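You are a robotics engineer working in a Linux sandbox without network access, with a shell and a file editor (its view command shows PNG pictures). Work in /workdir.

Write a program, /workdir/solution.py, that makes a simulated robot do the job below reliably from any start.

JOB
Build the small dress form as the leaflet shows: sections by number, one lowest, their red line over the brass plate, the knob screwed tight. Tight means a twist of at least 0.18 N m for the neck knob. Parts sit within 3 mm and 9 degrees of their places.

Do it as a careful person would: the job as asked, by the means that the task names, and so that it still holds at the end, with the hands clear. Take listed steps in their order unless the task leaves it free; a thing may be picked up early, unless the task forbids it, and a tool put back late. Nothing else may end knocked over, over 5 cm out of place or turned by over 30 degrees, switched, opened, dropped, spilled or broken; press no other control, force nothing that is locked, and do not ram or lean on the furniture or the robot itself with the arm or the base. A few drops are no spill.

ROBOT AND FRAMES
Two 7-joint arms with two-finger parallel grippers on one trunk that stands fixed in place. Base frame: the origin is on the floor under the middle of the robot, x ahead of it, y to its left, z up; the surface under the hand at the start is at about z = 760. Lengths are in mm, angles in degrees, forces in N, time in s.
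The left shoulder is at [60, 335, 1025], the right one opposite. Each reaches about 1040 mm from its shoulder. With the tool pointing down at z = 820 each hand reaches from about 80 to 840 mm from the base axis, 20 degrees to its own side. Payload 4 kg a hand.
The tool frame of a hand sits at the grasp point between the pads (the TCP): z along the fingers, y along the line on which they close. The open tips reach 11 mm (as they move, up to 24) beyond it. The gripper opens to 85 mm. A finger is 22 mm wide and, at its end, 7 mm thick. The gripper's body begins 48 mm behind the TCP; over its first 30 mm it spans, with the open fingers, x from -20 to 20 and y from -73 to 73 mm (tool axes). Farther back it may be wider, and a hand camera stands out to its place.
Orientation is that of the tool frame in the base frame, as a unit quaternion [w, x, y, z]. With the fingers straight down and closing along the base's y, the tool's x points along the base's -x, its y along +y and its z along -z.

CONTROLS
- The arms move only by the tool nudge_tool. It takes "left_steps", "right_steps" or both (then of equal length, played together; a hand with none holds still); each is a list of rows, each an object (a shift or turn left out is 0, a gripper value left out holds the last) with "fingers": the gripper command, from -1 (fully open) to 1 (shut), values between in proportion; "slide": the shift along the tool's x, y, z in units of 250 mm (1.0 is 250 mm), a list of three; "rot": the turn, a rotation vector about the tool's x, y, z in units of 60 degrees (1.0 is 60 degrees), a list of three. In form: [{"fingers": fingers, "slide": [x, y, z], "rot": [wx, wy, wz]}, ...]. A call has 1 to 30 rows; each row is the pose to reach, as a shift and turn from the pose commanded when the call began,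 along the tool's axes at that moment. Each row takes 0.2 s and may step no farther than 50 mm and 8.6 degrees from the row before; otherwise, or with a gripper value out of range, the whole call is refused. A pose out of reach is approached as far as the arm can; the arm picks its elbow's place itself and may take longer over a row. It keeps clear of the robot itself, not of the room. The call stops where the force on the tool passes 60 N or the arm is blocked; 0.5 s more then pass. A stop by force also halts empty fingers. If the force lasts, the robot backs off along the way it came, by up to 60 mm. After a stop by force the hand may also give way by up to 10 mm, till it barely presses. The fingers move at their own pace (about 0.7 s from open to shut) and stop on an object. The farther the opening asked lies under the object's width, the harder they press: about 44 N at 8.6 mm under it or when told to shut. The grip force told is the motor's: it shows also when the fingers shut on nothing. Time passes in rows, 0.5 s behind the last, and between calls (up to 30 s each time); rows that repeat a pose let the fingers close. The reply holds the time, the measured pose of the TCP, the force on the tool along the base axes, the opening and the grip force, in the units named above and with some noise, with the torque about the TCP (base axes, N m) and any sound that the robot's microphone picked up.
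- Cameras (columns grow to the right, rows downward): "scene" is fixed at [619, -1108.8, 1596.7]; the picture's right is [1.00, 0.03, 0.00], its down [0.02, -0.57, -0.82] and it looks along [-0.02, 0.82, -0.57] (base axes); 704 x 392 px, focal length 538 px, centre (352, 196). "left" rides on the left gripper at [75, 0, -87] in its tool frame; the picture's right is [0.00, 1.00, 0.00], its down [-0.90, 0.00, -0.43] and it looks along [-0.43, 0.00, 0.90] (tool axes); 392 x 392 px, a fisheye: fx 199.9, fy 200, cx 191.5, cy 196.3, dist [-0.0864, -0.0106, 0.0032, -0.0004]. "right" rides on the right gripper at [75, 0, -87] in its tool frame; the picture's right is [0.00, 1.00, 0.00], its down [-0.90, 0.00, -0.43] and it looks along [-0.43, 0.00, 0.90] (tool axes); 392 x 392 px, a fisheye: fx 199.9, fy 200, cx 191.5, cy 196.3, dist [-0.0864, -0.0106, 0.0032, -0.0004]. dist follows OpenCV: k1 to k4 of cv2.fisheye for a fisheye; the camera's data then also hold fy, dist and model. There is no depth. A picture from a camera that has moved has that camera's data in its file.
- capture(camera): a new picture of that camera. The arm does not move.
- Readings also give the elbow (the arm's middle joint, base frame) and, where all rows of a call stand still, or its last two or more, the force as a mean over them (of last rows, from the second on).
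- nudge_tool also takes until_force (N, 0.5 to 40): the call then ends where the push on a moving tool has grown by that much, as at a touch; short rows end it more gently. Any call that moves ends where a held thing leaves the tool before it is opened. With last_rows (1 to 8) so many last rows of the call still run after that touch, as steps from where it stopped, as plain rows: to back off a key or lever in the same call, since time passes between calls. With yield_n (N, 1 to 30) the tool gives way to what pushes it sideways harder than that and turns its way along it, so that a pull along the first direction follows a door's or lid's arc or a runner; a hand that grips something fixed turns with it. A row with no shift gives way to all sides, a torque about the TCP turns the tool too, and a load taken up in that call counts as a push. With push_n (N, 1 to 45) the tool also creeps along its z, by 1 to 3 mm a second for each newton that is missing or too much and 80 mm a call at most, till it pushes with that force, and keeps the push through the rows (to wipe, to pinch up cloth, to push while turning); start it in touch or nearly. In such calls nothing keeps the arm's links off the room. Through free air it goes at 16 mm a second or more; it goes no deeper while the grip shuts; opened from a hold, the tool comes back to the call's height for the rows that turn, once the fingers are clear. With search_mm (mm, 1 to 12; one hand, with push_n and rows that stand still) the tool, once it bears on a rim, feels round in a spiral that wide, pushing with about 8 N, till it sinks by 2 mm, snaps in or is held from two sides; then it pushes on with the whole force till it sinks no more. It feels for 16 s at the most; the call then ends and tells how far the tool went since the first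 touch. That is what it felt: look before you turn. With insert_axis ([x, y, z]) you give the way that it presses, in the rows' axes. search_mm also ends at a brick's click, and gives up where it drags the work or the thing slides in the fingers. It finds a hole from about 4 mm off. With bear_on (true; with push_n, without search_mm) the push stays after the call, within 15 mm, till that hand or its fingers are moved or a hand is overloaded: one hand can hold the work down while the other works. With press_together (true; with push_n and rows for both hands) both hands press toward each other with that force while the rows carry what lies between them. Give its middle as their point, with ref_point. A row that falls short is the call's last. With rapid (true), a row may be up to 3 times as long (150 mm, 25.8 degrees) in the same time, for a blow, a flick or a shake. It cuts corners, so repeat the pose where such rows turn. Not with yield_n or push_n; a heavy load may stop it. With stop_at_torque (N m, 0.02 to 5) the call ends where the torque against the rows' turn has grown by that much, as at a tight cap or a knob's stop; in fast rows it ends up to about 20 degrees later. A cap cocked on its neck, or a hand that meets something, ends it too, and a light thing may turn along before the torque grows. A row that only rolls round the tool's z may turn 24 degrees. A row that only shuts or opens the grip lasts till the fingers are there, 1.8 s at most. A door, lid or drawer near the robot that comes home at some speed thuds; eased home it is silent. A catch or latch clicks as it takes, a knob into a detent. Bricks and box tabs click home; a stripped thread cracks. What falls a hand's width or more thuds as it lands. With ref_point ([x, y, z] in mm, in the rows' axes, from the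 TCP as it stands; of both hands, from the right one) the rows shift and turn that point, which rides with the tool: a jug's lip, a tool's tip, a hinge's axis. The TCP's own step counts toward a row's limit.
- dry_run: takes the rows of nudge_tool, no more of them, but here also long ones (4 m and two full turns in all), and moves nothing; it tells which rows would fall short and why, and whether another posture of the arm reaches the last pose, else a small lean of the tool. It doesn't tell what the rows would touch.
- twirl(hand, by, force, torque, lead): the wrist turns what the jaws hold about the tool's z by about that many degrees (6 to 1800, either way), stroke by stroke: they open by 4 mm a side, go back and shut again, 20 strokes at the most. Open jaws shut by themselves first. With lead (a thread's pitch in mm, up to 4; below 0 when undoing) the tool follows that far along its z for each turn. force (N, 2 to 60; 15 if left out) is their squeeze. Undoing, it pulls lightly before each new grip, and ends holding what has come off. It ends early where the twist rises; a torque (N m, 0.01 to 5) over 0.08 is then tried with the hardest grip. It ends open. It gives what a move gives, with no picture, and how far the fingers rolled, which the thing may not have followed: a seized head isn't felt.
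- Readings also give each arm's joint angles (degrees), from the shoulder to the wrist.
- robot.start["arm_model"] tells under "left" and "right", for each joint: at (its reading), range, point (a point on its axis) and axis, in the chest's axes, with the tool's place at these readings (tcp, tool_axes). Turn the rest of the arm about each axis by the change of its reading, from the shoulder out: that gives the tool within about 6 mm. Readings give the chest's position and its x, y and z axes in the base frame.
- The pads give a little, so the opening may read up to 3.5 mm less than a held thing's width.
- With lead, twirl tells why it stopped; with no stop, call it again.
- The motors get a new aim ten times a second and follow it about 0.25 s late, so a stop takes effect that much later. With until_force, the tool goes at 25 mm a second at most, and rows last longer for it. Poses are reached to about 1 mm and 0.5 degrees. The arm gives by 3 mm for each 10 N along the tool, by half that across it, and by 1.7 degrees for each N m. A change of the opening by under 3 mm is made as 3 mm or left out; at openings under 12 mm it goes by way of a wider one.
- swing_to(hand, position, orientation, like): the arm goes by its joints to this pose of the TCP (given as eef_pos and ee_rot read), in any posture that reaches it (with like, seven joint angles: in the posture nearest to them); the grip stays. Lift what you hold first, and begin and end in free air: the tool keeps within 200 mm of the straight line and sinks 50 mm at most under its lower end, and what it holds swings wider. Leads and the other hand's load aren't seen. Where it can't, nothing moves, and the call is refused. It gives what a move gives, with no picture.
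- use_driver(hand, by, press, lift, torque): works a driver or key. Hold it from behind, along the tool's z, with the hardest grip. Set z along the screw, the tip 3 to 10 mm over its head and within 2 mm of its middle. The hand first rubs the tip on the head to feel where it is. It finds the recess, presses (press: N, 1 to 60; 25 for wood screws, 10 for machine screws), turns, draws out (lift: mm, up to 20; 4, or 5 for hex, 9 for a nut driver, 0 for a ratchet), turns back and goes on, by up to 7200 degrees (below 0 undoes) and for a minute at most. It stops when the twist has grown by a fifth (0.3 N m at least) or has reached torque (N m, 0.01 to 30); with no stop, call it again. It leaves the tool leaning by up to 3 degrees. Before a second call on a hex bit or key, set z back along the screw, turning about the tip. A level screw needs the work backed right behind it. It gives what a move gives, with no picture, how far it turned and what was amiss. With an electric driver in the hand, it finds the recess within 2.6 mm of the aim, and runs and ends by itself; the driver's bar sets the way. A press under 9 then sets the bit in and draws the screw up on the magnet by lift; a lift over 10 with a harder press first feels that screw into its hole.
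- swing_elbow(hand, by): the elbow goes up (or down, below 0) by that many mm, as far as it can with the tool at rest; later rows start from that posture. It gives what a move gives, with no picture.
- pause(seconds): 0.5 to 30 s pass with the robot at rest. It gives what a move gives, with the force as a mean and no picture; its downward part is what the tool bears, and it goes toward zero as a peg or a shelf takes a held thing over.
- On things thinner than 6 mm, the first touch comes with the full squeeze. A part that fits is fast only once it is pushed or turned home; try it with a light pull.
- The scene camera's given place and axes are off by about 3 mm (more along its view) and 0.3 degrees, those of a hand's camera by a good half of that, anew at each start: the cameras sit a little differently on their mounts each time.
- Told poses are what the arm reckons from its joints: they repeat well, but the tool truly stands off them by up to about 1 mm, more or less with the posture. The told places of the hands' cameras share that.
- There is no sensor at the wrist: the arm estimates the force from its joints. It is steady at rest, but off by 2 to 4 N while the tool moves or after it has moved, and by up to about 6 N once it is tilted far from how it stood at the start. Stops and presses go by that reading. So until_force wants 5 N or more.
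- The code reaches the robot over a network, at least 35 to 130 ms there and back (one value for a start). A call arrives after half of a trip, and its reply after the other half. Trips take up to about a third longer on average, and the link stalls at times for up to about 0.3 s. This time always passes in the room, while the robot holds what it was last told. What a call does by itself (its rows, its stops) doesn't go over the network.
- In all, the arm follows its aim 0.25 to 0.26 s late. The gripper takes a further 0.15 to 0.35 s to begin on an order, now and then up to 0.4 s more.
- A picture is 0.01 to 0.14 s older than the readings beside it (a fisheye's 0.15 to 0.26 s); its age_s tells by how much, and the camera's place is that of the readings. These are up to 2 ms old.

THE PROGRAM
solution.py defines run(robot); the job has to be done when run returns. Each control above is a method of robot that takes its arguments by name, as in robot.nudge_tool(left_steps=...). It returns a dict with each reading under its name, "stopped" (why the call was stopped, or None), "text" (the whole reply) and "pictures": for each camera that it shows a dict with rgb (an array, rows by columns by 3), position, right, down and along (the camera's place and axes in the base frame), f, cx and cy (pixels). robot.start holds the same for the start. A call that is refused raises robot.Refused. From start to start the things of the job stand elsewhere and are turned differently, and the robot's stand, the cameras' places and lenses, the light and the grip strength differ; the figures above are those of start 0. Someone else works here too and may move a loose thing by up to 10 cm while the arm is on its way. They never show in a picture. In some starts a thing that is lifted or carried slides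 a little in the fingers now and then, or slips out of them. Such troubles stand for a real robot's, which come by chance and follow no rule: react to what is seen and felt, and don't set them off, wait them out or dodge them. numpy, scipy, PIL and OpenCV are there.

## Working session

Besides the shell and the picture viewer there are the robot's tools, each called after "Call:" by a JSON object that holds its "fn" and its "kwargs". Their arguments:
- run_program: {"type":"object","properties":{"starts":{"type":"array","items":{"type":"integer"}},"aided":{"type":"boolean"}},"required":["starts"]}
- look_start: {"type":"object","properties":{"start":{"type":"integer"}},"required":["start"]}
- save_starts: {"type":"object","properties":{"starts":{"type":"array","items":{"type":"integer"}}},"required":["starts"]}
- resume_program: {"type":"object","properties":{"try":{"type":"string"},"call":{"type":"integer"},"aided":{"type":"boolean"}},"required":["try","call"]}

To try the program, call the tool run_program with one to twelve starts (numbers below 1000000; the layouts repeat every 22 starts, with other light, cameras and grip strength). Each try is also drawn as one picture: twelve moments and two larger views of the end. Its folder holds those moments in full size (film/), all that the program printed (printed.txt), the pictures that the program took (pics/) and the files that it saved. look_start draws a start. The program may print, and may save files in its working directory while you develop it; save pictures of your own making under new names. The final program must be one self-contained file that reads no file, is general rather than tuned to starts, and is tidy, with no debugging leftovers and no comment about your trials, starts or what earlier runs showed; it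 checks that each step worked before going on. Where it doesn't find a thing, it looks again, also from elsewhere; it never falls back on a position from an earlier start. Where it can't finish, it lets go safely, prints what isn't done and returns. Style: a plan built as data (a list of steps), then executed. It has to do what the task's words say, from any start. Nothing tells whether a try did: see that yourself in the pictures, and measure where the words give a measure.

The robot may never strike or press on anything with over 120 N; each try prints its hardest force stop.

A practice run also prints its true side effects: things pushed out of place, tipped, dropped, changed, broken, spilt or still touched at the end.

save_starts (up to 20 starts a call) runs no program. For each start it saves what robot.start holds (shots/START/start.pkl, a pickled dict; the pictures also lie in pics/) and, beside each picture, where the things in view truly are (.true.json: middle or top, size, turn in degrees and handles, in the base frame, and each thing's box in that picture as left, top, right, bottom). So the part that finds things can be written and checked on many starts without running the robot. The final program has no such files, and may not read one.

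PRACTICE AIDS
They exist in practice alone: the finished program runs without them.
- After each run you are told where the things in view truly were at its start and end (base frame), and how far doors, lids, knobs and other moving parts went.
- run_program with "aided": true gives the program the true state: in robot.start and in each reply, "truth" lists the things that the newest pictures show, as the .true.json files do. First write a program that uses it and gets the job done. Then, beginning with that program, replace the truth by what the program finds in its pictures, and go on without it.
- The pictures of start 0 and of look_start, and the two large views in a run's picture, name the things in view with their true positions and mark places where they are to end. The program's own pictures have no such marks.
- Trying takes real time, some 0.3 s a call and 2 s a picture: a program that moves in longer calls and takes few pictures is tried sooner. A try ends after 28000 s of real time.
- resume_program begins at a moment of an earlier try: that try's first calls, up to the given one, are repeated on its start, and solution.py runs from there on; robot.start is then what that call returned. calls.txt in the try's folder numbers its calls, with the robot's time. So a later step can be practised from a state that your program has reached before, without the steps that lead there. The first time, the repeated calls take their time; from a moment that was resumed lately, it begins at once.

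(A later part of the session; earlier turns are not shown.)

```bash
cd /workdir && cat src/g_job.py
```

```text
# ---------------------------------------------------------------- the job

Step = namedtuple("Step", "action thing")
PLAN = [
    Step("survey", "table"),
    Step("insert", "pole"),
    *(Step("thread", name) for name in STACK),
    Step("screw", "knob"),
    Step("withdraw", "hands"),
]
ATTEMPTS = 8
STROKE = 100                # how far the knob is turned with one grip
STROKE_OPENING = 40
DESCENT = 1.25 * STROKE / 360       # of the knob in one stroke
POLE_PACE = 1               # mm to a row when feeling with the pole, which a brisk touch tilts between the pads


def spiral(pitch, rings):
    """Offsets at which to try a hole: the middle first, then ring by ring."""
    return [np.zeros(3)] + [ring * pitch * direction(angle) for ring in range(1, rings + 1)
                            for angle in np.arange(0, 360, 60 / ring)]


class Job:
    def __init__(self, robot):
        self.robot, self.planner = robot, Planner(robot.start)
        self.hands = Hands(robot, self.planner)
        self.eyes = Eyes(robot, self.planner, self.hands)
        self.places = self.planner.places
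        self.move = None        # the move under way
        self.wrench = None      # the move that has set the knob on the stud
        self.braced = None      # the hand that holds the foot down, and its visit
        self.last_seen = {}     # where to begin looking for a part that was lost
        self.missed = {}        # where a close look has failed to show a part

    # ---- picking and carrying

    def forget(self, name):
        """Has a part looked for anew before it is taken again."""
        self.last_seen[name] = self.places.pop(name)[:2]

    def choose(self, name):
        roll = 0
        if name not in self.places:
            self.clear_foot()
            roll = self.eyes.search(name, self.last_seen.get(name))
        joints = self.hands.joints
        moves = self.planner.righting_moves(name, roll, joints) if roll else self.planner.moves(name, joints)
        if not moves:
            self.forget(name)
            if name in SMALL and np.linalg.norm(self.last_seen[name] - self.places["foot"][:2]) < 130:
                self.shove(self.last_seen[name])
            raise Trouble(f"the {name} is out of reach")
        return min(moves, key=lambda move: move.cost + self.hands.change_cost(move.side))

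    def corrected(self, hand, move):
        """The move fitted to where a close look shows its part, or None if it needs planning anew."""
        name, before = move.name, self.places[move.name]
        self.last_seen[name] = before[:2]
        if not self.eyes.notice(self.eyes.view(hand), name):
            if np.linalg.norm(self.missed.get(name, np.inf) - before[:2]) < 6:
                self.places[name] = before
                return move     # it does not show from here, but a search has found it at this place again
            self.missed[name] = self.places.pop(name, before)[:2]
            return None
        change = self.places[name] - before
        if np.linalg.norm(change[:2]) > 12 or abs(change[2]) > 10:
            return None
        correction = lying_pose(name, self.places[name]) @ np.linalg.inv(lying_pose(name, before))
        poses = list(correction @ move.pick.poses)
        pick = self.planner.visit(hand.side, poses, move.grasp.opening, [name], hand.joints)
        return pick and move._replace(pick=pick)

    def take(self, hand, move):
        tool = move.pick.poses[1]
        hand.go_freely(shifted(tool, 32 * Z), opening=move.grasp.opening)
        if hand.feel(tool) and hand.pose[2, 3] > tool[2, 3] + 3:
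            raise Trouble(f"the fingers met something over the {move.name}")
        hand.grip(0)
        self.check_grip(hand, move)
        del self.places[move.name]
        hand.load = placed(move.grasp.held, part_points(move.name))

    @staticmethod
    def holds(hand, move):
        return abs(hand.gap - move.grasp.width) < max(move.grasp.width / 4, 2)

    def check_grip(self, hand, move):
        if not self.holds(hand, move):
            raise Trouble(f"the {move.name} is not between the fingers")

    def let_go(self, hand, move, away):
        hand.grip(move.grasp.opening)
        hand.load = hand.load[:0]
        if hand.go(away):
            raise Trouble(f"the hand does not come free of the {move.name}")
        hand.grip(85)
        self.move = None

    def set_down(self, hand, move, tool):
        hand.go_freely(shifted(tool, 15 * Z))
        hand.feel(shifted(tool, -4 * Z))
        self.places[move.name] = place_of(move.name, tool @ move.grasp.held)
        self.let_go(hand, move, shifted(tool, HOVER * Z))

    def drag(self, hand, move):
        *way, down, away = move.pick.poses[1:]
        hand.pass_freely(traced(way, 12, 3.5)[1:])
        self.check_grip(hand, move)
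        hand.feel(down)
        self.places[move.name] = place_of(move.name, down @ move.grasp.held)
        self.let_go(hand, move, away)

    def shove(self, xy):
        """Pushes away what lies on the foot, or too close to it to be taken.  Tells whether a hand got there."""
        side, visit = self.hands.easiest(self.planner.shoves(xy))
        if side:
            hand = self.hands.ready(side)
            hand.travel(visit)
            hand.grip(0)
            for pose in visit.poses[1:-1]:
                if hand.feel(pose, force=9):
                    break
            hand.go_freely(shifted(hand.aim, -HOVER * hand.aim[:3, 2]))
            hand.grip(85)
        return bool(side)

    def clear_foot(self):
        for _ in range(3):
            stray = self.eyes.inspect_foot()
            if stray is None or not self.shove(stray):
                return

    def fetch(self, name):
        """Brings a part over the foot, by way of a handier place if need be.  Gives the hand and its move."""
        for _ in range(10):
            move = self.choose(name)
            hand = self.hands.ready(move.side)
            hand.travel(move.pick)
            self.move = move = move if move.kind == "roll" else self.corrected(hand, move)
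            if not move:
                continue
            self.take(hand, move)
            if move.kind == "drag":
                self.drag(hand, move)
                continue
            hand.go_freely(move.pick.poses[-1], step=15)
            self.check_grip(hand, move)
            hand.travel(move.place)
            self.check_grip(hand, move)
            if move.kind == "mount":
                return hand, move
            self.set_down(hand, move, move.place.poses[1])
            if move.kind == "roll":
                self.forget(name)
        raise Trouble(f"the {name} could not be brought to the foot")

    def recover(self):
        """Brings the hands back to free air.  What one of them still holds goes back to where it came from,
        unless it is on the pole, which it would draw out of the socket."""
        self.unbrace()
        move = self.move
        if not move:
            return
        hand = self.hands[move.side]
        hand.aim = hand.pose
        self.last_seen[move.name] = (hand.pose @ move.grasp.held)[:2, 3]
        at_place = move.place and np.linalg.norm(hand.pose[:2, 3] - move.place.poses[0][:2, 3]) < 25
        at_form = at_place and move.kind == "mount" and move.name not in self.planner.built
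        top = (move.place if at_place else move.pick).poses[0][2, 3]
        above = shifted(hand.aim, max(top - hand.aim[2, 3], 0) * Z)
        threaded = at_form and move.name in STACK and (hand.pose @ move.grasp.held)[2, 3] < STUD_TIP - 20
        if len(hand.load):
            hand.grip(0)
        if len(hand.load) and hand.gap > 5 and move.kind != "drag" and not threaded:
            hand.go(above, step=10)
            hand.travel(move.pick)
            self.set_down(hand, move, move.pick.poses[1])
            self.forget(move.name)
        elif at_form and move.name in STACK and self.has_slid_home(hand, move):
            self.settle(hand, move, move.grasp.held)
        else:
            self.places.pop(move.name, None)
            self.let_go(hand, move, above)

    def has_slid_home(self, hand, move):
        """Opens the hand at the pole and feels whether the part then lies on its seat."""
        hand.grip(move.grasp.opening)
        if hand.feel(move.place.poses[1], force=10) and hand.miss(move.place.poses[1]) > 4:
            return False
        hand.grip(move.grasp.width - 16)
        return self.holds(hand, move)

    # ---- fitting parts

    def rest(self, hand, move, tool, above, below):
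        """Feels down for the held part to bear on something near a tool pose.  Gives the height over it, or NaN."""
        start = shifted(tool, above * Z)
        rise = shifted(hand.aim, max(start[2, 3] - hand.aim[2, 3], 0) * Z)
        hand.pass_freely(traced([hand.aim, rise, start], 12, 7)[1:])
        touched = hand.feel(shifted(tool, -below * Z), force=6, step=POLE_PACE if move.name == "pole" else 3)
        self.check_grip(hand, move)
        return hand.pose[2, 3] - tool[2, 3] if touched else np.nan

    def gauged(self, hand, move, held, mouth):
        """The part's pose in the hand, with its height taken from a touch beside the opening."""
        beside = shifted(move.target, (mouth - move.target[2, 3]) * Z + 10 * hand.aim[:3, 1])
        tool = beside @ np.linalg.inv(held)
        height = self.rest(hand, move, tool, 14, 14)
        if np.isnan(height):
            raise Trouble("the foot is not where it was")
        return np.linalg.inv(tool) @ shifted(beside, -height * Z)

    def lower(self, hand, move, held, mouth, pecks):
        """Lowers a part to its seat, trying other offsets where it stops at the mouth and other turns below it."""
        seat, pecks, twists = move.target[2, 3], iter(pecks), iter((4, -4, 8, -8, 12, -12, 0))
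        offset, twist, lowest = next(pecks), 0, mouth - 3
        pace, tolerance = (POLE_PACE, 3.5) if move.name == "pole" else (5, 8)

        def tool(height):
            part = swivelled(move.target, twist, move.target[:3, 3])
            return shifted(part, offset + (height - seat) * Z) @ np.linalg.inv(held)

        height = mouth
        while offset is not None and twist is not None:
            rise = shifted(hand.aim, 4 * Z)
            hand.through(traced([hand.aim, rise, tool(height + 4)], 10, 7)[1:])
            while True:
                hand.feel(tool(seat - 14), force=7 if height > mouth - 5 else 11, step=pace)
                self.check_grip(hand, move)
                height = (hand.pose @ held)[2, 3]
                if height < seat - tolerance:
                    raise Trouble(f"the {move.name} found no seat")
                if height < seat + tolerance:
                    self.places["foot"][:2] = (hand.pose @ held)[:2, 3]
                    return
                if height > lowest - 2:
                    break
                lowest = height
            offset, twist = (next(pecks, None), twist) if height > mouth - 5 else (offset, next(twists, None))
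        raise Trouble(f"the {move.name} does not go in")

    def settle(self, hand, move, held):
        """Gives a seated part its final turn and leaves it."""
        seated = frame(turn(Z, TWIST_ALLOWANCE) @ move.target[:3, :3], (hand.pose @ held)[:3, 3] + 0.5 * Z)
        hand.go(seated @ np.linalg.inv(held), angle=2.5)
        self.planner.built.append(move.name)
        self.let_go(hand, move, shifted(hand.aim, (move.place.poses[-1][2, 3] - hand.aim[2, 3]) * Z))

    # ---- the knob

    def start_knob(self):
        """Sets the knob on the stud, where it sinks lower than beside its hole, and gives it a first turn."""
        hand, move = self.fetch("knob")
        release = np.linalg.inv(self.eyes.in_hand(hand, "knob", move.grasp.held))
        tool = swivelled(move.target, STROKE / 2, move.target[:3, 3]) @ release
        beside = [self.rest(hand, move, shifted(tool, offset * tool[:3, 1]), 22, 2) for offset in (6.5, -6.5)]
        on_tip = np.nanmax(beside + [0])
        for offset in spiral(3, 3) if on_tip else ():
            if 2 < on_tip - self.rest(hand, move, shifted(tool, offset), on_tip + 4, 2) < 6:
                break
        else:
            raise Trouble("the knob does not go onto the stud")
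        axis = move.target[:3, 3] + offset
        self.places["foot"][:2] = axis[:2]
        self.wrench = move._replace(target=frame(move.target[:3, :3], axis))
        hand.go(swivelled(hand.aim, -STROKE / 2, axis))
        hand.go(swivelled(hand.aim, -STROKE / 2, axis))
        self.planner.built.append("knob")
        self.let_go(hand, move, shifted(hand.aim, 45 * Z))

    def brace(self):
        """Holds the foot down with the free hand.  Gives the visit that is then left for the hand at the knob."""
        worker, planner = self.wrench.side, self.planner
        hand = self.hands.ready(OTHER[worker])
        for visit in sorted(planner.braces(hand.side), key=lambda visit: self.hands.effort(hand.side, visit)):
            posture = visit.exit[(swing_time(hand.joints, visit.entry) + visit.cost).argmin()]
            planner.bracing = {hand.side: planner.arm_solids(hand.side, posture)}
            at_knob = planner.visit(worker, self.wrench.place.poses, STROKE_OPENING, without=["form"])
            planner.bracing = {}
            if at_knob:
                break
        else:
            raise Trouble("the hands do not both get to the form")
        hand.travel(visit)
        self.braced = hand, visit
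        hand.grip(0)
        hand.go_freely(visit.poses[1])
        if not hand.feel(shifted(visit.poses[2], -9 * Z), step=3):
            raise Trouble("the foot is not under the fingers")
        hand.through(np.array([hand.aim] * 5), push_n=28, insert_axis=(-hand.aim[2, :3]).tolist(), bear_on=True)
        planner.bracing = {hand.side: planner.arm_solids(hand.side, hand.joints)}
        return at_knob

    def unbrace(self):
        if self.braced:
            hand, visit = self.braced
            self.hands.ready(hand.side)
            hand.aim = hand.pose
            hand.through(traced([hand.aim, visit.poses[1], visit.poses[0]], 15, 7)[1:])
            hand.grip(85)
            self.braced, self.planner.bracing = None, {}

    def knob_height(self, hand):
        """How far the knob is above its seat, felt with the tips of the shut fingers."""
        gripping = self.wrench.target @ np.linalg.inv(self.wrench.grasp.held)
        near_edge = self.wrench.target[:3, 3] + SHAPES["knob"].height * Z - 3 * direction(lean_of(gripping)[0])
        tool = frame(gripping[:3, :3], near_edge - gripping[:3, :3] @ (-2, 0, tip_reach(0)))
        hand.go_freely(shifted(hand.aim, (tool[2, 3] + 18 - hand.aim[2, 3]) * Z))
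        hand.go_freely(shifted(tool, 18 * Z))
        hand.grip(0)
        hand.feel(shifted(tool, -10 * Z), force=6, step=3)
        height = hand.pose[2, 3] - tool[2, 3]
        hand.go_freely(shifted(tool, 18 * Z))
        hand.grip(STROKE_OPENING)
        if height < -5:
            self.planner.built.remove("knob")
            raise Trouble("the knob is not on the stud")
        return height

    def turn_knob(self, hand, height, strokes):
        """Turns the knob with the hardest grip, following it down from its height."""
        move, angles = self.wrench, np.linspace(STROKE / 2, -STROKE / 2, 13)
        for stroke in range(strokes):
            knob = shifted(move.target, max(height - stroke * DESCENT, 0.5) * Z)
            arc = np.array([swivelled(knob, angle, knob[:3, 3]) for angle in angles]) @ np.linalg.inv(move.grasp.held)
            hand.pass_freely(arc[::-1] if stroke else between(hand.aim, arc[0], 20, 7), STROKE_OPENING)
            hand.through(arc, 0)
            self.check_grip(hand, move)
        hand.grip(STROKE_OPENING)

    # ---- the steps

    def survey(self, _):
        self.eyes.survey()

    def insert(self, name):
        if name not in self.planner.built:
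            hand, move = self.fetch(name)
            mouth = SOCKET_TOP + SHAPES[name].length / 2
            self.lower(hand, move, self.gauged(hand, move, move.grasp.held, mouth), mouth, spiral(1.8, 3))
            hand.grip(move.grasp.opening)
            hand.grip(0)
            if not self.holds(hand, move):
                raise Trouble(f"the {name} does not stand by itself")
            self.planner.built.append(name)
            self.let_go(hand, move, shifted(hand.aim, -HOVER * hand.aim[:3, 2]))

    def thread(self, name):
        if name not in self.planner.built:
            hand, move = self.fetch(name)
            held = self.gauged(hand, move, self.eyes.in_hand(hand, name, move.grasp.held), STUD_TIP)
            self.lower(hand, move, held, STUD_TIP, spiral(3, 3))
            self.settle(hand, move, held)

    def screw(self, name):
        """Turns the knob, with the foot held, till it is down on the neck and further strokes only slip."""
        if name not in self.planner.built:
            self.start_knob()
        hand = self.hands[self.wrench.side]
        hand.travel(self.brace())
        height, before = self.knob_height(hand), np.inf
        while before - height > 0.7:
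            self.turn_knob(hand, height, max(int(height / DESCENT) + 1, 5))
            before, height = height, self.knob_height(hand)
        if height > 3.5:
            raise Trouble("the knob does not screw down")
        hand.go_freely(shifted(hand.aim, 50 * Z))
        self.unbrace()

    def withdraw(self, _):
        for hand in self.hands.values():
            hand.park()

    def perform(self, step):
        """Does a step, trying again after trouble.  Tells whether it worked."""
        for _ in range(ATTEMPTS):
            try:
                self.recover()
                getattr(self, step.action)(step.thing)
                return True
            except (Trouble, self.robot.Refused) as trouble:
                print(f"Trouble at '{step.action} {step.thing}': {trouble}.")
        return False


def run(robot):
    job = Job(robot)
    for done, step in enumerate(PLAN):
        if not job.perform(step):
            job.perform(PLAN[-1])
            print("Not done:", ", ".join(f"{action} {thing}" for action, thing in PLAN[done:-1]))
            return
    print("The dress form is built.")
```

```bash
cd /workdir && cat src/e_see.py
```

```text
# ---------------------------------------------------------------- how the things look

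# A cue is a set of points on a thing, in its own frame.  With a pattern, the picture's values there should
# follow that pattern.  Without, the points come in pairs, and the first of a pair should have the higher value,
# by about the contrast or more; alternatives to a pair are combined.
Cue = namedtuple("Cue", "channel points pattern contrast combine", defaults=(None, 0.1, np.max))

TOP_FACES = {"hem": (44, 28.5), "hip": (41.8, 27.5), "belly": (33.7, 23.2), "waist": (32, 22.8),
             "rib": (36.3, 25.3), "bust": (41.5, 24.1), "shoulder": (26.5, 15.3)}
DIGITS = {      # strokes, from the hole's middle
    "hem": [(15, 3.8), (19.2, 6.4), (19.2, -6.1), (14.7, -6.1), (23.6, -6.1)],
    "hip": [(15.2, 3.3), (16.5, 5.6), (19, 6.3), (21.7, 5.4), (22.5, 3), (21.3, 0.5), (16.5, -3.5), (15.2, -6),
            (23.5, -6)],
    "belly": [(15, 3.8), (16.5, 5.7), (19, 6.3), (21.7, 5.4), (22.4, 3.2), (21, 0.8), (18, 0.3), (21.3, -0.5),
              (22.8, -3), (21.8, -5.4), (19, -6.3), (16.3, -5.6), (15, -3.5)],
    "waist": [(21.2, -6.7), (21.2, 6.5), (20, 6.3), (14.5, -3), (24, -3)],
    "rib": [(22.7, 6.2), (16.3, 6.2), (15.8, 0.3), (19.5, 1.7), (22, 0.6), (23, -2.2), (22, -5.2), (19, -6.3),
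            (16.3, -5.5), (15.2, -3.8)],
    "bust": [(22.3, 4.5), (19.5, 6.3), (16.7, 5), (15.3, 0), (16.3, -4.7), (19, -6.3), (21.8, -5.2), (22.8, -2.3),
             (22, 0.5), (19.5, 1.6), (15.8, -0.5)],
    "shoulder": [(13, 4.3), (19.3, 4.3), (16.8, -0.5), (15.7, -5)],
}
HOLE = 11.0
PROFILES = {    # radius and height
    "spacer": [(20, 0), (20, 20)],
    "neck": [(14.5, 0), (13, 6), (11.7, 14), (11.7, 20)],
    "knob": [(13, 0), (14, 3), (14, 14), (11, 18), (6, 19.5), (6.5, 25), (3.5, 30)],
}


def grid_points(xs, ys, z):
    return np.stack(np.meshgrid(xs, ys, [z]), -1).reshape(-1, 3)


def outline(half_x, half_y, z, power=2.0, margin=1.8, count=36):
    """Pairs of points inside and outside a superellipse."""
    ring = direction((np.arange(count) + 0.5) * 360 / count)
    ring /= (np.abs(ring) ** power).sum(1, keepdims=True) ** (1 / power)
    normal = np.sign(ring) * np.abs(ring) ** (power - 1) / (half_x, half_y, 1)
    normal *= margin / np.linalg.norm(normal, axis=1, keepdims=True)
    edge = ring * (half_x, half_y, 0) + z * Z
    return np.array([[edge - normal], [edge + normal]])


def hole_cue(z):
    points = grid_points(*[np.linspace(-8.4, 8.4, 13)] * 2, z)
    return Cue("light", points, -np.prod(1 + np.tanh((HOLE / 2 - np.abs(points[:, :2])) / 1.2), axis=1))


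def digit_cue(name):
    corners = np.array(DIGITS[name])
    ink = np.linspace(corners[:-1], corners[1:], 12).reshape(-1, 2)
    points = grid_points(*[np.arange(low - 2.5, high + 3, 1.4) for low, high in zip(ink.min(0), ink.max(0))],
                         SHAPES[name].height)
    distance = np.linalg.norm(points[:, None, :2] - ink, axis=2).min(1)
    return Cue("light", points, -np.exp(-(distance / 1.9) ** 2))


def silhouette_cue(radius, levels, power, contrast):
    """A dark prism ends against the table with its lower edge on one side and its upper edge on the other."""
    rims = [outline(radius, radius, z, power, 2.5)[::-1] for z in levels]
    return Cue("light", np.concatenate(rims, axis=1), None, contrast)


def pole_tips_cue(margin, contrast):
    tips = np.vstack([grid_points([-5], (-2.5, 0, 2.5), -123), grid_points([-2], (-1.2, 0, 1.2), 122.5)])
    beyond = margin * np.sign(tips) * Z
    return Cue("grey", np.array([[tips - beyond], [tips + beyond]]), None, contrast)


def pole_cues():
    """Its top is greyer than the table on both sides and beyond its ends; its collar stands out from it."""
    top = np.linspace(-119, 109, 30)[:, None] * Z - 5 * X
    rim = 12.5 * direction(np.array([105, 125, 235, 255])) + COLLAR_AT * Z
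    return [Cue("grey", np.array([[top - 2.5 * Y, top + 2.5 * Y], [top - 9 * Y, top + 9 * Y]]), None, 0.15, np.min),
            pole_tips_cue(4.5, 0.15),
            Cue("edge", np.array([[rim, rim], [rim + 16 * Z, rim - 16 * Z]]), None, 0.05, np.min)]


def leaflet_board(points):
    """Points on the leaflet's board, given across it and up it from its middle."""
    _, width, height = SHAPES["leaflet"]
    up = np.array([0, LEAFLET_LEAN, height]) / np.hypot(LEAFLET_LEAN, height)
    return points[..., :1] * X + points[..., 1:2] * up + (0, (LEAFLET_LEAN - width) / 2, height / 2)


@lru_cache(maxsize=None)
def cues_of(name):
    length, _, height = SHAPES[name]
    if name in SECTIONS:
        return [hole_cue(height), digit_cue(name), Cue("yellow", outline(*TOP_FACES[name], height, 2.4), None, 0.08)]
    if name == "neck":
        return [hole_cue(height), Cue("yellow", outline(11.7, 11.7, height))]
    if name in ("spacer", "block"):
        return [hole_cue(height), silhouette_cue(length / 2, (1, height), 2 if name == "spacer" else 20, 0.15)]
    if name == "foot":
        return [hole_cue(height), silhouette_cue(63, (1, 7), 2, 0.3),
                Cue("yellow", outline(15, 7.5, 17, 8, 2.5, 24) - 43 * Y, None, 0.25)]
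    if name == "knob":
        return [silhouette_cue(length / 2, (1, 15), 2, 0.3)]
    if name == "pole":
        return pole_cues()
    narrow, wide = (leaflet_board(outline(length / 2, 148, 0, 12, margin)) for margin in (6, 25))
    return [Cue("grey", wide), Cue("grey", narrow), Cue("busy", wide, None, 0.02)]


@lru_cache(maxsize=None)
def fallen_cues(name, roll):
    """Cues of a part that lies upside down or on its side; its outline comes last."""
    if roll == 180:
        below = STACK[STACK.index(name) - 1]
        face = TOP_FACES.get(below, TOP_FACES["hem"]) if name in SECTIONS else (14.5, 14.5)
        return [hole_cue(0), Cue("yellow", outline(*face, 0, 2.4 if name in SECTIONS else 2, 2.5), None, 0.08)]
    half = np.insert(np.array(PROFILES[name], float), 0, 0, axis=1)
    corners = np.vstack([half, half[::-1] * (1, -1, 1), half[0]])
    edge, normal = [], []
    for a, b in zip(corners, corners[1:]):
        length = np.linalg.norm(b - a)
        for share in np.arange(2, length, 4) / length:
            edge.append(a + share * (b - a))
            normal.append(2.5 * np.cross(b - a, X) / length)
    pairs = np.array([[np.subtract(edge, normal)], [np.add(edge, normal)]])
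    return [Cue("grey", pairs, None, 0.08) if name == "neck" else Cue("light", pairs[::-1], None, 0.3)]


# ---------------------------------------------------------------- pictures

class View:
    """A picture with its camera.  Whatever hides the table is blanked out."""

    def __init__(self, camera, picture, mount):
        self.camera, self.picture, self.mount = camera, picture, mount
        self.told_axes = np.array([picture["right"], picture["down"], picture["along"]], float)
        red, green, blue = np.log(picture["rgb"].astype(np.float32) + 12).transpose(2, 0, 1)
        edge = sum(ndimage.gaussian_gradient_magnitude(layer, 0.7) for layer in (green, blue - red))
        self.channels = {"light": green, "grey": cv2.GaussianBlur(blue - red, (0, 0), 0.6),
                         "yellow": 2 * green - 1.5 * blue, "edge": edge, "busy": cv2.GaussianBlur(edge, (0, 0), 3)}
        self.fisheye = picture.get("model") == "fisheye"
        if self.fisheye:
            rows, columns = np.indices(green.shape)
            self.blank(np.hypot(rows - rows.mean(), columns - columns.mean()) > 0.49 * len(rows))

    @property
    def position(self):
        return self.picture["position"] + self.mount[:3] @ self.told_axes

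    @property
    def axes(self):
        return Rotation.from_rotvec(self.mount[3:] @ self.told_axes).apply(self.told_axes)

    def blank(self, mask):
        for layer in self.channels.values():
            layer[mask] = np.nan

    def hide(self, points):
        """Blanks out what lies behind the convex body that these points span."""
        mask = np.zeros(self.picture["rgb"].shape[:2], np.uint8)
        pixels = np.clip(np.stack(self.project(points), -1), -2000, 2000)
        cv2.fillConvexPoly(mask, cv2.convexHull(pixels.round().astype(np.int32)), 1)
        self.blank(mask > 0)

    def hide_gripper(self, pose, gap):
        tip, pad = tip_reach(gap), gap / 2
        finger = box_points((-12, 12), (pad - 0.5, pad + 8), (tip - 38, tip + 1))
        lever = np.vstack([box_points((-16, 16), (pad + 2, pad + 24), (tip - 56, tip - 36)),
                           box_points((-18, 18), (8, 70), (-78, -57))])
        for body in (finger, lever, box_points((-20, 20), (0, 45), (-80, -53))):
            self.hide(placed(pose, body))
            self.hide(placed(pose, body * (1, -1, 1)))

    def project(self, points):
        x, y, z = np.moveaxis(((points - self.position) @ self.axes.T).astype(np.float32), -1, 0)
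        if self.fisheye:
            radius = np.hypot(x, y) + 1e-6
            angle = np.minimum(np.arctan2(radius, z), 1.5)
            k1, k2, k3, k4 = map(float, self.picture["dist"])
            square = angle * angle
            scale = angle * (1 + square * (k1 + square * (k2 + square * (k3 + square * k4)))) / radius
        else:
            scale = 1 / np.maximum(z, 1)
        focal_x, focal_y = float(self.picture["f"]), float(self.picture.get("fy", self.picture["f"]))
        return float(self.picture["cx"]) + focal_x * scale * x, float(self.picture["cy"]) + focal_y * scale * y

    def sample(self, channel, points):
        """Values at points (any number of rows of them); NaN where they are not seen."""
        columns, rows = self.project(points.reshape(len(points), -1, 3))
        values = cv2.remap(self.channels[channel], columns, rows, cv2.INTER_LINEAR, borderValue=np.nan)
        return values.reshape(points.shape[:-1])

    def sharpness(self, points):
        """Pixels to a square mm of a level face."""
        offset = self.position - points
        return self.picture["f"] ** 2 * offset[..., 2] / np.linalg.norm(offset, axis=-1) ** 3

    def agreement(self, cue, poses):
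        """How well a cue is borne out for each pose of its thing: 1 at best, and less if much of it is hidden."""
        values = self.sample(cue.channel, placed(poses, cue.points.reshape(-1, 3)))
        if cue.pattern is None:
            high, low = np.moveaxis(values.reshape(len(poses), *cue.points.shape[:-1]), 1, 0)
            steps = cue.combine(high - low, axis=1)
            steps /= np.hypot(steps, cue.contrast)
            return np.nansum(steps, 1) / np.maximum(np.isfinite(steps).sum(1), 0.7 * steps.shape[1])
        seen = np.isfinite(values)
        count = np.maximum(seen.sum(1, keepdims=True), 1)
        values, pattern = np.exp(np.nan_to_num(values)) * seen, cue.pattern * seen
        level = values.sum(1, keepdims=True) / count + 1
        values, pattern = (values / level - 1) * seen, (pattern - pattern.sum(1, keepdims=True) / count) * seen
        spread = np.sqrt(((values ** 2).sum(1) + 0.03 ** 2 * count[:, 0]) * (pattern ** 2).sum(1)) + 1e-6
        return (values * pattern).sum(1) / spread * np.minimum(seen.mean(1) / 0.6, 1)

    def score(self, cues, poses):
        agreements = np.array([self.agreement(cue, poses) for cue in cues])
        return 0.6 * agreements.mean(0) + 0.4 * agreements.min(0)


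def climbed(score, start, steps, rounds=4):
    """The best values near the start, and their score, by a search with shrinking steps."""
    moves = np.array(list(product(*[(0, -step, step) if step else (0,) for step in steps])))
    best = np.array(start, float)
    for _ in range(rounds):
        for _ in range(6):
            scores = score(best + moves)
            best += moves[scores.argmax()]
            if scores.argmax() == 0:
                break
        moves = moves / 2
    return best, scores.max()


def scores_of(views, name, places):
    """How well the views show the thing at each of some places close together."""
    poses = lying_pose(name, places.T)
    return np.average([view.score(cues_of(name), poses) for view in views], axis=0,
                      weights=[view.sharpness(poses[0, :3, 3]) for view in views])


def fitted(views, name, place, steps, rounds=4):
    """The place near a guess at which the thing suits the views best, and its score."""
    return climbed(lambda places: scores_of(views, name, places), place, steps, rounds)


# ---------------------------------------------------------------- finding things

Sighting = namedtuple("Sighting", "name place score weight view")
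HOLED = STACK + ("foot", "block")
SURE = 0.7      # the score from which a sighting is believed


def dark_spots(view, size, z, on_table):
    """Middles of the dark spots of about this size on the level z; if asked, only those in bright surroundings."""
    reach = 1.3 * (view.position[2] - z)
    steps = np.arange(-reach, reach, size / 7)
    points = grid_points(view.position[0] + steps, view.position[1] + steps, z).reshape(len(steps), -1, 3)
    light = view.sample("light", points)
    ring = np.zeros((13, 13), np.uint8)
    cv2.circle(ring, (6, 6), 6, 1)
    smooth = cv2.blur(np.nan_to_num(light, nan=9), (3, 3))
    around = cv2.erode(smooth, ring)
    depth = np.where(np.isnan(light), 0, around - smooth)
    spots = (depth == cv2.dilate(depth, np.ones((11, 11), np.uint8))) & (depth > 0.17)
    if on_table:
        spots &= cv2.filter2D(smooth, -1, ring / ring.sum()) > np.nanpercentile(view.channels["light"], 85) - 0.6
    return points[spots]


def sightings_in(view, least=0.55):
    """The things with a hole, and the knob, as far as they show in one view."""
    found = []
    for names, size, z in ((HOLED, HOLE, TABLE + 23), (("knob",), 28, TABLE + 10)):
        for spot in dark_spots(view, size, z, on_table="knob" in names):
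            guesses = []
            for name in names:
                top = z if name == "knob" else TABLE + SHAPES[name].height
                x, y, _ = view.position + (spot - view.position) * (top - view.position[2]) / (z - view.position[2])
                places = np.array([(x, y, yaw) for yaw in range(0, 360, 6)])
                scores = scores_of([view], name, places)
                guesses.append((scores.max(), name, places[scores.argmax()]))
            fits = [(*fitted([view], name, place, (1, 1, 3 * (name != "knob"))), name)
                    for score, name, place in sorted(guesses, key=lambda guess: -guess[0])[:4] if score > least - 0.2]
            place, score, name = max(fits, key=lambda fit: fit[1], default=(None, 0, None))
            if score > least:
                found.append(Sighting(name, place, score, view.sharpness(spot), view))
    return found


def settled(sightings):
    """For each thing, the sightings that agree on its place, the best first.  No two things share a place."""
    def worth(sighting):
        return sighting.weight * (sighting.score - 0.55) ** 2

    sightings = sorted(sightings, key=worth, reverse=True)
    groups = [[other for other in sightings if other.name == one.name
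               and np.linalg.norm(other.place[:2] - one.place[:2]) < 10] for one in sightings]
    found, taken = {}, []
    for group in sorted(groups, key=lambda group: -sum(map(worth, group))):
        name, place, score, weight, _ = group[0]
        vacant = clearance(np.array([[*place[:2], TABLE]]), taken) > 6
        if name not in found and score > SURE and weight > 0.17 and vacant:
            found[name] = group
            taken += solids_of(name, place)
    return found


def calibrate(groups, mounts):
    """Corrects the hand cameras' mounts so that all sightings of each thing fall on one place."""
    count = 12 + 2 * len(groups)
    rows = [np.diag(1 / np.tile([1.8] * 3 + [np.radians(0.2)] * 3, 2)) @ np.eye(12, count)]
    values = [-rows[0][:, :12] @ np.concatenate([mounts[side] for side in SIDES])]
    for i, group in enumerate(groups):
        for name, place, score, weight, view in group:
            if score > SURE and name != "knob":
                sight = np.append(place[:2], TABLE + SHAPES[name].height) - view.position
                onto_level = (np.eye(3) - np.outer(sight, Z) / sight[2])[:2]
                row, first = np.zeros((2, count)), 6 * SIDES.index(view.camera)
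                row[:, first:first + 6] = -onto_level @ np.vstack([view.axes, np.cross(view.axes, sight)]).T
                row[:, 12 + 2 * i:14 + 2 * i] = np.eye(2)
                noise = np.hypot(0.6, 0.3 / np.sqrt(weight))
                rows.append(row / noise)
                values.append(place[:2] / noise)
    rows, values = np.vstack(rows), np.concatenate(values)
    guess = np.linalg.lstsq(rows, values)[0]
    changes = optimize.least_squares(lambda x: rows @ x - values, guess, lambda x: rows, loss="soft_l1").x
    for side, change in zip(SIDES, changes[:12].reshape(2, 6)):
        mounts[side] += change


def sharpest(views, name, place, count):
    """The views that show most of a thing in most detail."""
    points = placed(lying_pose(name, place), part_points(name))[None]
    detail = [(np.isfinite(view.sample("light", points)) * view.sharpness(points)).mean() for view in views]
    return [views[i] for i in np.argsort(detail)[::-1][:count] if detail[i] > 0.4 * max(detail)]


def squared(views, name, place):
    """The place of a round part, turned to the edges of its square hole."""
    steps = np.arange(-11, 11.1, 0.5)
    points = grid_points(steps, steps, SHAPES[name].height).reshape(len(steps), -1, 3)
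    fourfold = 0
    for view in views:
        light = view.sample("light", placed(lying_pose(name, place), points))
        slope = ndimage.gaussian_filter(light, 1.5, (0, 1)) + 1j * ndimage.gaussian_filter(light, 1.5, (1, 0))
        slope = np.nan_to_num(slope[np.linalg.norm(points[..., :2], axis=2) < 8.5])
        fourfold += np.sum(np.abs(slope) * np.exp(4j * np.angle(slope)))
    return place + (0, 0, np.angle(fourfold, deg=True) / 4) if name in ROUND else place


def pole_near(views, place, reach):
    """Place and score of the pole within some reach along its line, the same way round."""
    views = sharpest(views, "pole", place, 4)
    if not views:
        return place, 0

    def scores(places):
        poses = lying_pose("pole", places.T)
        return np.average([[view.agreement(cue, poses) for cue in cues_of("pole")] for view in views], axis=0,
                          weights=[view.sharpness(poses[0, :3, 3]) for view in views]).T @ (0.45, 0.3, 0.25)

    starts = place + grid_points(np.arange(-reach, reach + 1, 3), (-6, -3, 0, 3, 6), 0) @ turn(Z, place[2]).T
    place, score = climbed(scores, starts[scores(starts).argmax()], (3, 3, 1.5))
    places = place + np.arange(-8, 8.1, 0.5)[:, None] * direction(place[2])
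    tips = sum(view.agreement(pole_tips_cue(2, 0.4), lying_pose("pole", places.T)) for view in views[:2])
    return places[np.argmax(tips - 0.005 * np.linalg.norm(places - place, axis=1))], score


def find_pole(views):
    """Place and score of the pole: the best of the grey streaks on the table, either way round."""
    pitch = 2.5
    xs, ys = np.arange(150, 1200, pitch), np.arange(-750, 750, pitch)
    points = grid_points(xs, ys, TABLE + 15).reshape(len(ys), len(xs), 3)
    streaks, weights = np.zeros((2, len(ys), len(xs)), np.float32)
    for view in views:
        grey = view.sample("grey", points)
        weight = np.isfinite(grey) * view.sharpness(points) ** 2
        ridges = cv2.morphologyEx(np.nan_to_num(grey, nan=9), cv2.MORPH_TOPHAT, np.ones((8, 8), np.uint8))
        streaks += weight * np.minimum(ridges, 0.3)
        weights += weight
    streaks /= weights + 0.003
    guesses, reach = [], int(120 / pitch)
    for yaw in range(0, 180, 3):
        line = np.zeros((2 * reach + 1,) * 2, np.float32)
        end = reach * direction(yaw)[:2]
        cv2.line(line, np.round(reach - end).astype(int).tolist(), np.round(reach + end).astype(int).tolist(), 1)
        response = cv2.filter2D(streaks, -1, line / line.sum())
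        guesses.append((response.max(), *points.reshape(-1, 3)[response.argmax(), :2], yaw))
    fits = [pole_near(views, np.array([x, y, yaw + flip]), 72)
            for (_, x, y, yaw), flip in product(sorted(guesses, reverse=True)[:5], (0, 180))]
    return max(fits, key=lambda fit: fit[1])


def place_scores(views, name, cues):
    """A function that tells how well the views bear out these cues of a thing, for each of some places."""
    return lambda places: np.mean([view.score(cues, lying_pose(name, places.T)) for view in views], axis=0)


def find_leaflet(views):
    """Place and score of the leaflet, which stands facing the robot's side of the table."""
    cues = cues_of("leaflet")
    places = np.array(list(product(range(600, 1100, 30), range(-600, 700, 30), range(-150, -29, 10))), float)
    starts = places[np.argsort(-place_scores(views, "leaflet", cues[:1])(places))[:12]]
    place, score = max((climbed(place_scores(views, "leaflet", cues), start, (12, 12, 4)) for start in starts),
                       key=lambda fit: fit[1])
    return climbed(place_scores(views, "leaflet", cues[:2]), place, (6, 6, 2))[0], score


def fallen_in(view, name, spots):
    """Place, score and roll with which a fallen part suits the view best, near one of some spots."""
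    fits = []
    for roll in FALLS[name]:
        def scores(places, cues=fallen_cues(name, roll)):
            return view.score(cues, rolled_pose(name, places.T, roll))

        yaws = np.arange(0, 360 if roll == 90 else 180, 15)
        rough = np.array([scores(spots + yaw * Z, fallen_cues(name, roll)[-1:]) for yaw in yaws])
        for i in np.argsort(-rough.max(0))[:8]:
            fits.append((*climbed(scores, spots[i] + yaws[rough[:, i].argmax()] * Z, (2, 2, 6)), roll))
    return max(fits, key=lambda fit: fit[1])


def foot_near(views, place):
    """Place and score of the foot as far round a place as it may have been moved."""
    scores = place_scores(views, "foot", cues_of("foot")[1:])
    starts = place + grid_points(*[np.arange(-112, 113, 4)] * 2, 0)
    starts = starts[scores(starts).argmax()] + np.outer(np.arange(-180, 180, 6), Z)
    return climbed(scores, starts[scores(starts).argmax()], (2, 2, 3))


def stray_on_foot(views, place):
    """The spot on the black rim of the foot that shows the colour of wood, or None."""
    rim = np.append(place[:2], TABLE + 10) + 56 * direction(np.arange(0, 360, 5))
    tints = []
    for view in views:
        grey = view.sample("grey", rim[None])[0]
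        if np.isfinite(grey).any():
            tints.append(np.nanpercentile(grey, 70) - grey)
    tint = np.nan_to_num(np.fmin.reduce(tints + [np.full(len(rim), np.nan)]))
    tint = ndimage.gaussian_filter1d(tint, 2.5, mode="wrap")
    return rim[tint.argmax(), :2] if tint.max() > 0.25 else None


def shift_seen(view, cues, pose):
    """The level shift from a pose at which a thing suits the view best, and its score."""
    def scores(shifts):
        return view.score(cues, frame(np.tile(np.eye(3), (len(shifts), 1, 1)), shifts) @ pose)

    starts = grid_points(*[np.arange(-12, 12.1, 1.5)] * 2, 0)
    return climbed(scores, starts[scores(starts).argmax()], (1, 1, 0))
```

```bash
cd /workdir && cat tools/res.py; echo ------; cat tools/x11b.py; echo ------; cat tools/x13.py; echo -----; cat /tmp/t8.py; echo -----; cat tools/t2.py; echo ----; cat tools/dev.py; nproc
```

```text
class Proxy:
    def __init__(s,robot,start): s.__dict__.update(r=robot,start=start)
    def __getattr__(s,k): return getattr(s.r,k)
def resumed(robot,run,layout,entry=-1):
    st=pickle.load(open(f'/workdir/shots/{layout}/start.pkl','rb')); st.update({k:v for k,v in robot.start.items() if k!='pictures'})
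    L=pickle.load(open(f'/workdir/runs/{run}/shots.pkl','rb')); e=L[entry]
    for l in L: TR.update({NAMES.get(t['name'],t['name']):t for t in l['truth'] or []})
    job=Job(Proxy(robot,st)); job.places.update(e['places']); job.planner.built+=e['built']
    for k,v in e['mounts'].items(): job.eyes.mounts[k][:]=v
    job.planner.known_table=[p[:2] for p in max(L,key=lambda l:len(l['places']))['places'].values()]
    for h in job.hands.values(): h.parked=abs(abs(h.pose[1,3])-PARK[1])<5 and abs(h.pose[0,3]-PARK[0])<5
    return job
def run(robot):
    try: run1(robot)
    finally: pickle.dump(LOG,open('shots.pkl','wb'))
def show(h,*names):
    h.picture(); print('TRUE',[(n,NOW[n]['centre'],NOW[n]['yaw'],NOW[n]['tilt']) for n in names if n in NOW])
------
def pole_job(robot,foot):
    st=pickle.load(open('/workdir/shots/13/start.pkl','rb')); st.update({k:v for k,v in robot.start.items() if k!='pictures'})
    job=Job(Proxy(robot,st)); hand=job.hands['right']; job.hands['left'].parked=True
    job.places.update(foot=np.array(foot,float),leaflet=np.array([879,154,-63.]))
    g=max((g for g in grasps('pole',np.zeros(3)) if g.final),key=lambda g:(hand.pose@g.held)[2,2])
    p=hand.pose@g.held; t=frame(turn(Z,heading_of(p[:3,0])),(*(p[:3,3]-10*hand.pose[:3,1])[:2],POLE_MIDDLE))
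    return job,hand,Move('mount','pole','right',g,None,t,None,0)
------
def lay(job,name,az,r,sw):
    P=job.planner; spot=np.append(job.places['foot'][:2],TABLE+19)+r*direction(az)
    for side,g,pick in sorted(P.picks(name,job.places[name]),key=lambda o:job.hands.effort(o[0],o[2])):
        h,t=lean_of(g.pose)
        if t<40: continue
        part=swivelled(lying_pose(name,job.places[name]),az+180+sw-h,np.zeros(3)); part[:3,3]=spot
        tool=part@np.linalg.inv(g.held); up=shifted(tool,-70*direction(az+180+sw)+30*Z)
        v=P.visit(side,[up,tool,up],g.opening,[name,'foot','form'])
        if v: break
    else: return print('cannot lay',name)
    hand=job.hands.ready(side); hand.travel(pick); m=job.corrected(hand,Move('stage',name,side,g,pick,part,v,0))
    job.take(hand,m); hand.go_freely(m.pick.poses[-1]); hand.travel(v); hand.feel(tool); job.let_go(hand,m,up); job.last_seen[name]=spot[:2]
    show(hand,name)
def run1(robot):
    st=pickle.load(open('/workdir/shots/1/start.pkl','rb')); st.update({k:v for k,v in robot.start.items() if k!='pictures'})
    job=Job(Proxy(robot,st)); job.hands['right'].parked=True
    job.places.update({k:np.array(v,float) for k,v in dict(foot=(685,118,143),leaflet=(808,366,-63),block=(885,-151,-61),rib=(391,114,16),bust=(535,386,-47),shoulder=(486,317,-59),neck=(430,3,-93),knob=(744,-88,0)).items()})
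    job.planner.known_table=[p[:2] for p in job.places.values()]+[np.array(p) for p in ((575,-235),(957,-102),(410,245))]
    job.planner.built+=['pole','spacer','hem','hip','belly','waist']
    global SURVEY; SURVEY=SURVEY[4:6]
    for case in CASES:
        try: lay(job,*case)
        except Exception as e: print('lay',repr(e)); break
        for k in range(2):
            try: m=job.choose(case[0]); print('CHOSE',m.name,m.kind,err(case[0],job.places[case[0]])); break
            except Trouble as e: print(e)
        print(TR[case[0]]['centre'],TR[case[0]]['tilt'],TR['foot']['centre'],TR['foot']['yaw'])
    for l in open('log.txt'):
        if l.startswith('FOOT') or ' shove' in l and 'stopped' in l: print(l[:60].strip())
CASES=(('rib',200,64,0),('neck',250,48,0),('shoulder',225,80,40),('knob',170,50,0))
-----
import pickle,time,sys,numpy as np
sys.path.insert(0,'/workdir/tools')
exec(open('/workdir/solution.py').read().split('# ======== development')[0])
L=pickle.load(open('/workdir/runs/045_start111/shots.pkl','rb'))
for n,tn,ids in (('neck','form neck',(30,24,16,25,10,6)),('knob','neck knob',(36,35,34,30,6))):
  for i in ids:
    e=L[i]; v=View(e['cam'],e['pic'],np.zeros(6)); v.hide_gripper(e['pose'],e['gap']); t=[t for t in e['truth'] if t['name']==tn]
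    if not t: continue
    t=t[0]; sp=grid_points(*[np.arange(-168,169,4)]*2,0)+(*t['centre'][:2],0)+(1.3,2,0); sp=sp[np.linalg.norm(sp[:,:2]-(685,118),axis=1)>66]
    t0=time.time(); p,s,r=fallen_in(v,n,sp)
    print(n,i,t['tilt'],(p-(*t['centre'][:2],0)).round(),round(s,2),r,[(o.name,round(float(o.score),2)) for o in sightings_in(v) if np.linalg.norm(o.place[:2]-t['centre'][:2])<15],'%.1fs'%(time.time()-t0))
st=pickle.load(open('/workdir/shots/1/start.pkl','rb')); P=Planner(st)
P.places.update({k:np.array(v,float) for k,v in dict(foot=(685,118,143),leaflet=(808,366,-63),block=(885,-151,-61)).items()}); P.built+=['pole','spacer','hem']
P.known_table=[p[:2] for p in P.places.values()]+[np.array(p) for p in ((575,-235),(957,-102),(410,245),(430,3))]
J={k:np.array([0,20,0,80,0,80,0.]) for k in SIDES}
for n,roll in (('hip',180),('waist',180),('neck',90),('neck',180),('knob',90),('spacer',90)):
    o=[]
    for yaw in (0,60,120,200,270):
        P.places[n]=np.array([570,40,yaw*1.]); t0=time.time(); m=min(P.righting_moves(n,roll,J),key=lambda m:m.cost,default=None)
        o.append((m and '%.0f>%.0f'%(lean_of(m.grasp.pose)[1],lean_of(m.place.poses[1])[1]),round(time.time()-t0)))
    del P.places[n]; print(n,roll,o)
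-----
exec(open('tools/lib.py').read())
import os
from t1 import things
from data import NAMES
SV={s:T for s,L,T in surveys()}
def setup(s):
    st=pickle.load(open(f'shots/{s}/start.pkl','rb')); P=Planner(st); T=things(s)
    if s+22<40: T={**things(s+22),**T}
    T={**{NAMES.get(k,k):t for k,t in T.items()},**SV.get(s,{})}
    for k,t in T.items():
        if k in SHAPES: P.places[k]=true_place(k,t)
    P.places.setdefault('leaflet',np.array([*(P.places['foot'][:2]+[235,300]),-63.]))
    P.known_table=[p[:2] for p in P.places.values()]
    return st,P
if __name__=='__main__':
  for s in map(int,sys.argv[1:]):
    st,P=setup(s); J={k:np.array([0,20,0,80,0,80,0.]) for k in SIDES}; out=[]
    for n in (('pole',)+STACK+('knob',))[:int(os.environ.get('N',11))]:
      for rep in range(5):
        t=time.time()
        m=min(P.moves(n,J),key=lambda m:m.cost,default=None)
        if not m: out.append(n+':NONE!!!'); break
        o=f'{m.name[:3]}:{m.kind[0].upper()}{m.side[0]}'
        del P.places[m.name]
        if m.kind!='drag':
            g=P.glide(m.side,m.pick.exit[0],m.pick.poses[-1],m.place.poses,np.concatenate([hand_points(SHAPES[m.name].width),placed(m.grasp.held,part_points(m.name))]))
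            o+='!' if g is None else '' if g[len(g)//3,2,3]<900 else '^'
        else: o+=str(np.round([m.grasp.held[:3,3]@m.grasp.held[:3,2],lean_of(m.grasp.pose)[1],*m.target[:2,3],heading_of(m.target[:3,2])]))
        out.append(o+(f'({time.time()-t:.0f}s)' if time.time()-t>3 else ''))
        if m.kind=='mount': break
        P.places[m.name]=np.array([*m.target[:2,3],heading_of(m.target[:3,2 if m.name=='pole' else 0])])
      P.places.pop(n,0); P.built.append(n)
    print(s,' '.join(out),flush=True)
----


# ======== development logging (not part of the final program)
import pickle,sys as _sys
NAMES={'form foot':'foot','form pole':'pole','hem spacer':'spacer','form neck':'neck','neck knob':'knob','leaflet':'leaflet','pole block':'block',**{n+' section':n for n in SECTIONS}}
np.set_printoptions(precision=1,suppress=True,linewidth=200)
LOG=[]; TR={}; NOW={}; OUT=open('log.txt','w'); CALLS=[0]
def log(*a): print(*a,file=OUT,flush=True)
def stack():
    f=_sys._getframe(2); o=[]
    while f:
        if f.f_code.co_name in ('survey','search','corrected','take','set_down','drag','recover','lower','in_hand','let_go','park','screw','travel','thread','insert','rest','turn_knob','knob_height','start_knob','brace','unbrace','gauged','inspect_foot','shove','settle','has_slid_home'): o.append(f.f_code.co_name)
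        f=f.f_back
    return '<'.join(o[:2])
def tplace(n,t): return np.array([*t['centre'][:2],t['yaw']-(90 if n=='pole' else 0)],float)
Hand.force=property(lambda s:np.array(s.readings[s.side+'_wrist_force'],float)); Hand.torque=property(lambda s:np.array(s.readings[s.side+'_ft_torque'],float))
_call=Hand.call
def call(self,control,**a):
    r=_call(self,control,**a); s=self.side; CALLS[0]+=1
    if control=='capture':
        c=a['camera']; NOW.clear(); NOW.update({NAMES.get(t['name'],t['name']):t for t in r.get('truth') or []}); TR.update(NOW)
        LOG.append(dict(tag=stack(),cam=c,pic=r['pictures'][c],truth=r.get('truth'),pose=self.pose,gap=self.gap,clock=self.readings['clock'],places={k:v.copy() for k,v in self.planner.places.items()},built=list(self.planner.built),mounts={k:v.copy() for k,v in JOB[0].eyes.mounts.items()},move=JOB[0].move and (JOB[0].move.name,JOB[0].move.grasp.held)))
        log('   #%d pic %d'%(CALLS[0],len(LOG)-1),stack())
    else:
        log('   #%d'%CALLS[0],f"{r['clock']:.0f}",s[0],control[:5],stack(),self.pose[:3,3],'F',self.force,'gap',self.gap,self.readings[s+'_gripper_force'],'J',self.joints.round().astype(int),(r['stopped'] or '')[:70])
        snd=[l for l in r['text'].split('\n') if 'sound' in l.lower() or 'hear' in l.lower()]
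        if snd: log('SOUND',stack(),snd)
        if 'turn_knob' in stack() and self.gap<30 and not self.parked: TQ.append(round(self.torque[2],2))
    return r
TQ=[]
Hand.call=call
JOB=[None]
def wrap(cls,name,after):
    f=getattr(cls,name)
    def g(self,*a,**k):
        r=f(self,*a,**k); after(self,r,*a); return r
    setattr(cls,name,g)
def err(n,p):
    if n not in TR: return '?'
    e=p-tplace(n,TR[n]); e[2]=wrapped(e[2],SYMMETRY.get(n,360)); return e
wrap(Job,'__init__',lambda s,r,*a:JOB.__setitem__(0,s))
wrap(Job,'choose',lambda s,m,n:log('MOVE',m.name,m.kind,m.side,np.round(lean_of(m.grasp.pose))))
wrap(Eyes,'survey',lambda s,r:log('SURVEY',' '.join(f'{n[:4]}{err(n,p)}' for n,p in s.places.items())))
wrap(Eyes,'notice',lambda s,r,v,n:log('NOTICE',n,r,err(n,s.places[n]) if n in s.places else '', 'wrong:',[(k,err(k,p)) for k,p in s.places.items() if k in NOW and np.abs(err(k,p)).max()>7]))
def _ih(s,held,hand,n,old):
    p=hand.pose@held; q=hand.pose@old; h=SHAPES[n].height
    log('INHAND',n,'change',(p[:3,3]-q[:3,3])@turn(Z,lean_of(hand.pose)[0]),round(wrapped(heading_of(p[:3,0])-heading_of(q[:3,0])),1),'err',err(n,place_of(n,p)),n in NOW and (round(p[2,3]+h/2-TR[n]['centre'][2],1),TR[n]['tilt']))
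wrap(Eyes,'in_hand',_ih)
_rp=shift_seen
def shift_seen(*a):
    r=_rp(*a); log('REFIT score %.2f'%r[1]); return r
wrap(Job,'lower',lambda s,o,hand,m,held,*a:log('SEATED',m.name,(hand.pose@held)[:3,3]-m.target[:3,3]))
def _after(s,r,n):
    h=[h for h in s.hands.values() if not h.parked][0]; h.picture(); log('AFTER',n,[(k,NOW[k]['centre'],NOW[k]['yaw'],NOW[k]['tilt']) for k in (n,'pole','foot') if k in NOW])
if DEV_AFTER: wrap(Job,'thread',_after); wrap(Job,'insert',_after)
_T=Trouble.__init__
def _ti(self,*a): log('TROUBLE',*a); _T(self,*a)
Trouble.__init__=_ti
_run=run
def run(robot):
    try: _run(robot)
    finally: pickle.dump(LOG,open('shots.pkl','wb'))
wrap(Job,'knob_height',lambda s,r,h:(DEV_AFTER and h.picture(),log('KNOB height %.1f'%r,'tq',*TQ[-7:],[(k,NOW[k]['centre'],NOW[k]['yaw'],NOW[k]['tilt']) for k in ('knob','pole') if k in NOW])))
wrap(Job,'gauged',lambda s,r,h,m,held,*a:log('GAUGED',m.name,round(((h.pose@r)-(h.pose@held))[2,3],1)))
wrap(Eyes,'inspect_foot',lambda s,r:log('FOOT',err('foot',s.places['foot']),'stray',r))

_fi=fallen_in
def fallen_in(v,n,sp):
    r=_fi(v,n,sp); up=[(o.name,round(o.score,2)) for o in sightings_in(v) if np.linalg.norm(o.place[:2]-r[0][:2])<15] if len(sp)<60 else ''
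    log('FALLEN',n,'close' if len(sp)<60 else 'far',r[0],round(r[1],2),r[2],up,n in NOW and (NOW[n]['centre'],NOW[n]['yaw'],NOW[n]['tilt'])); return r
2
```

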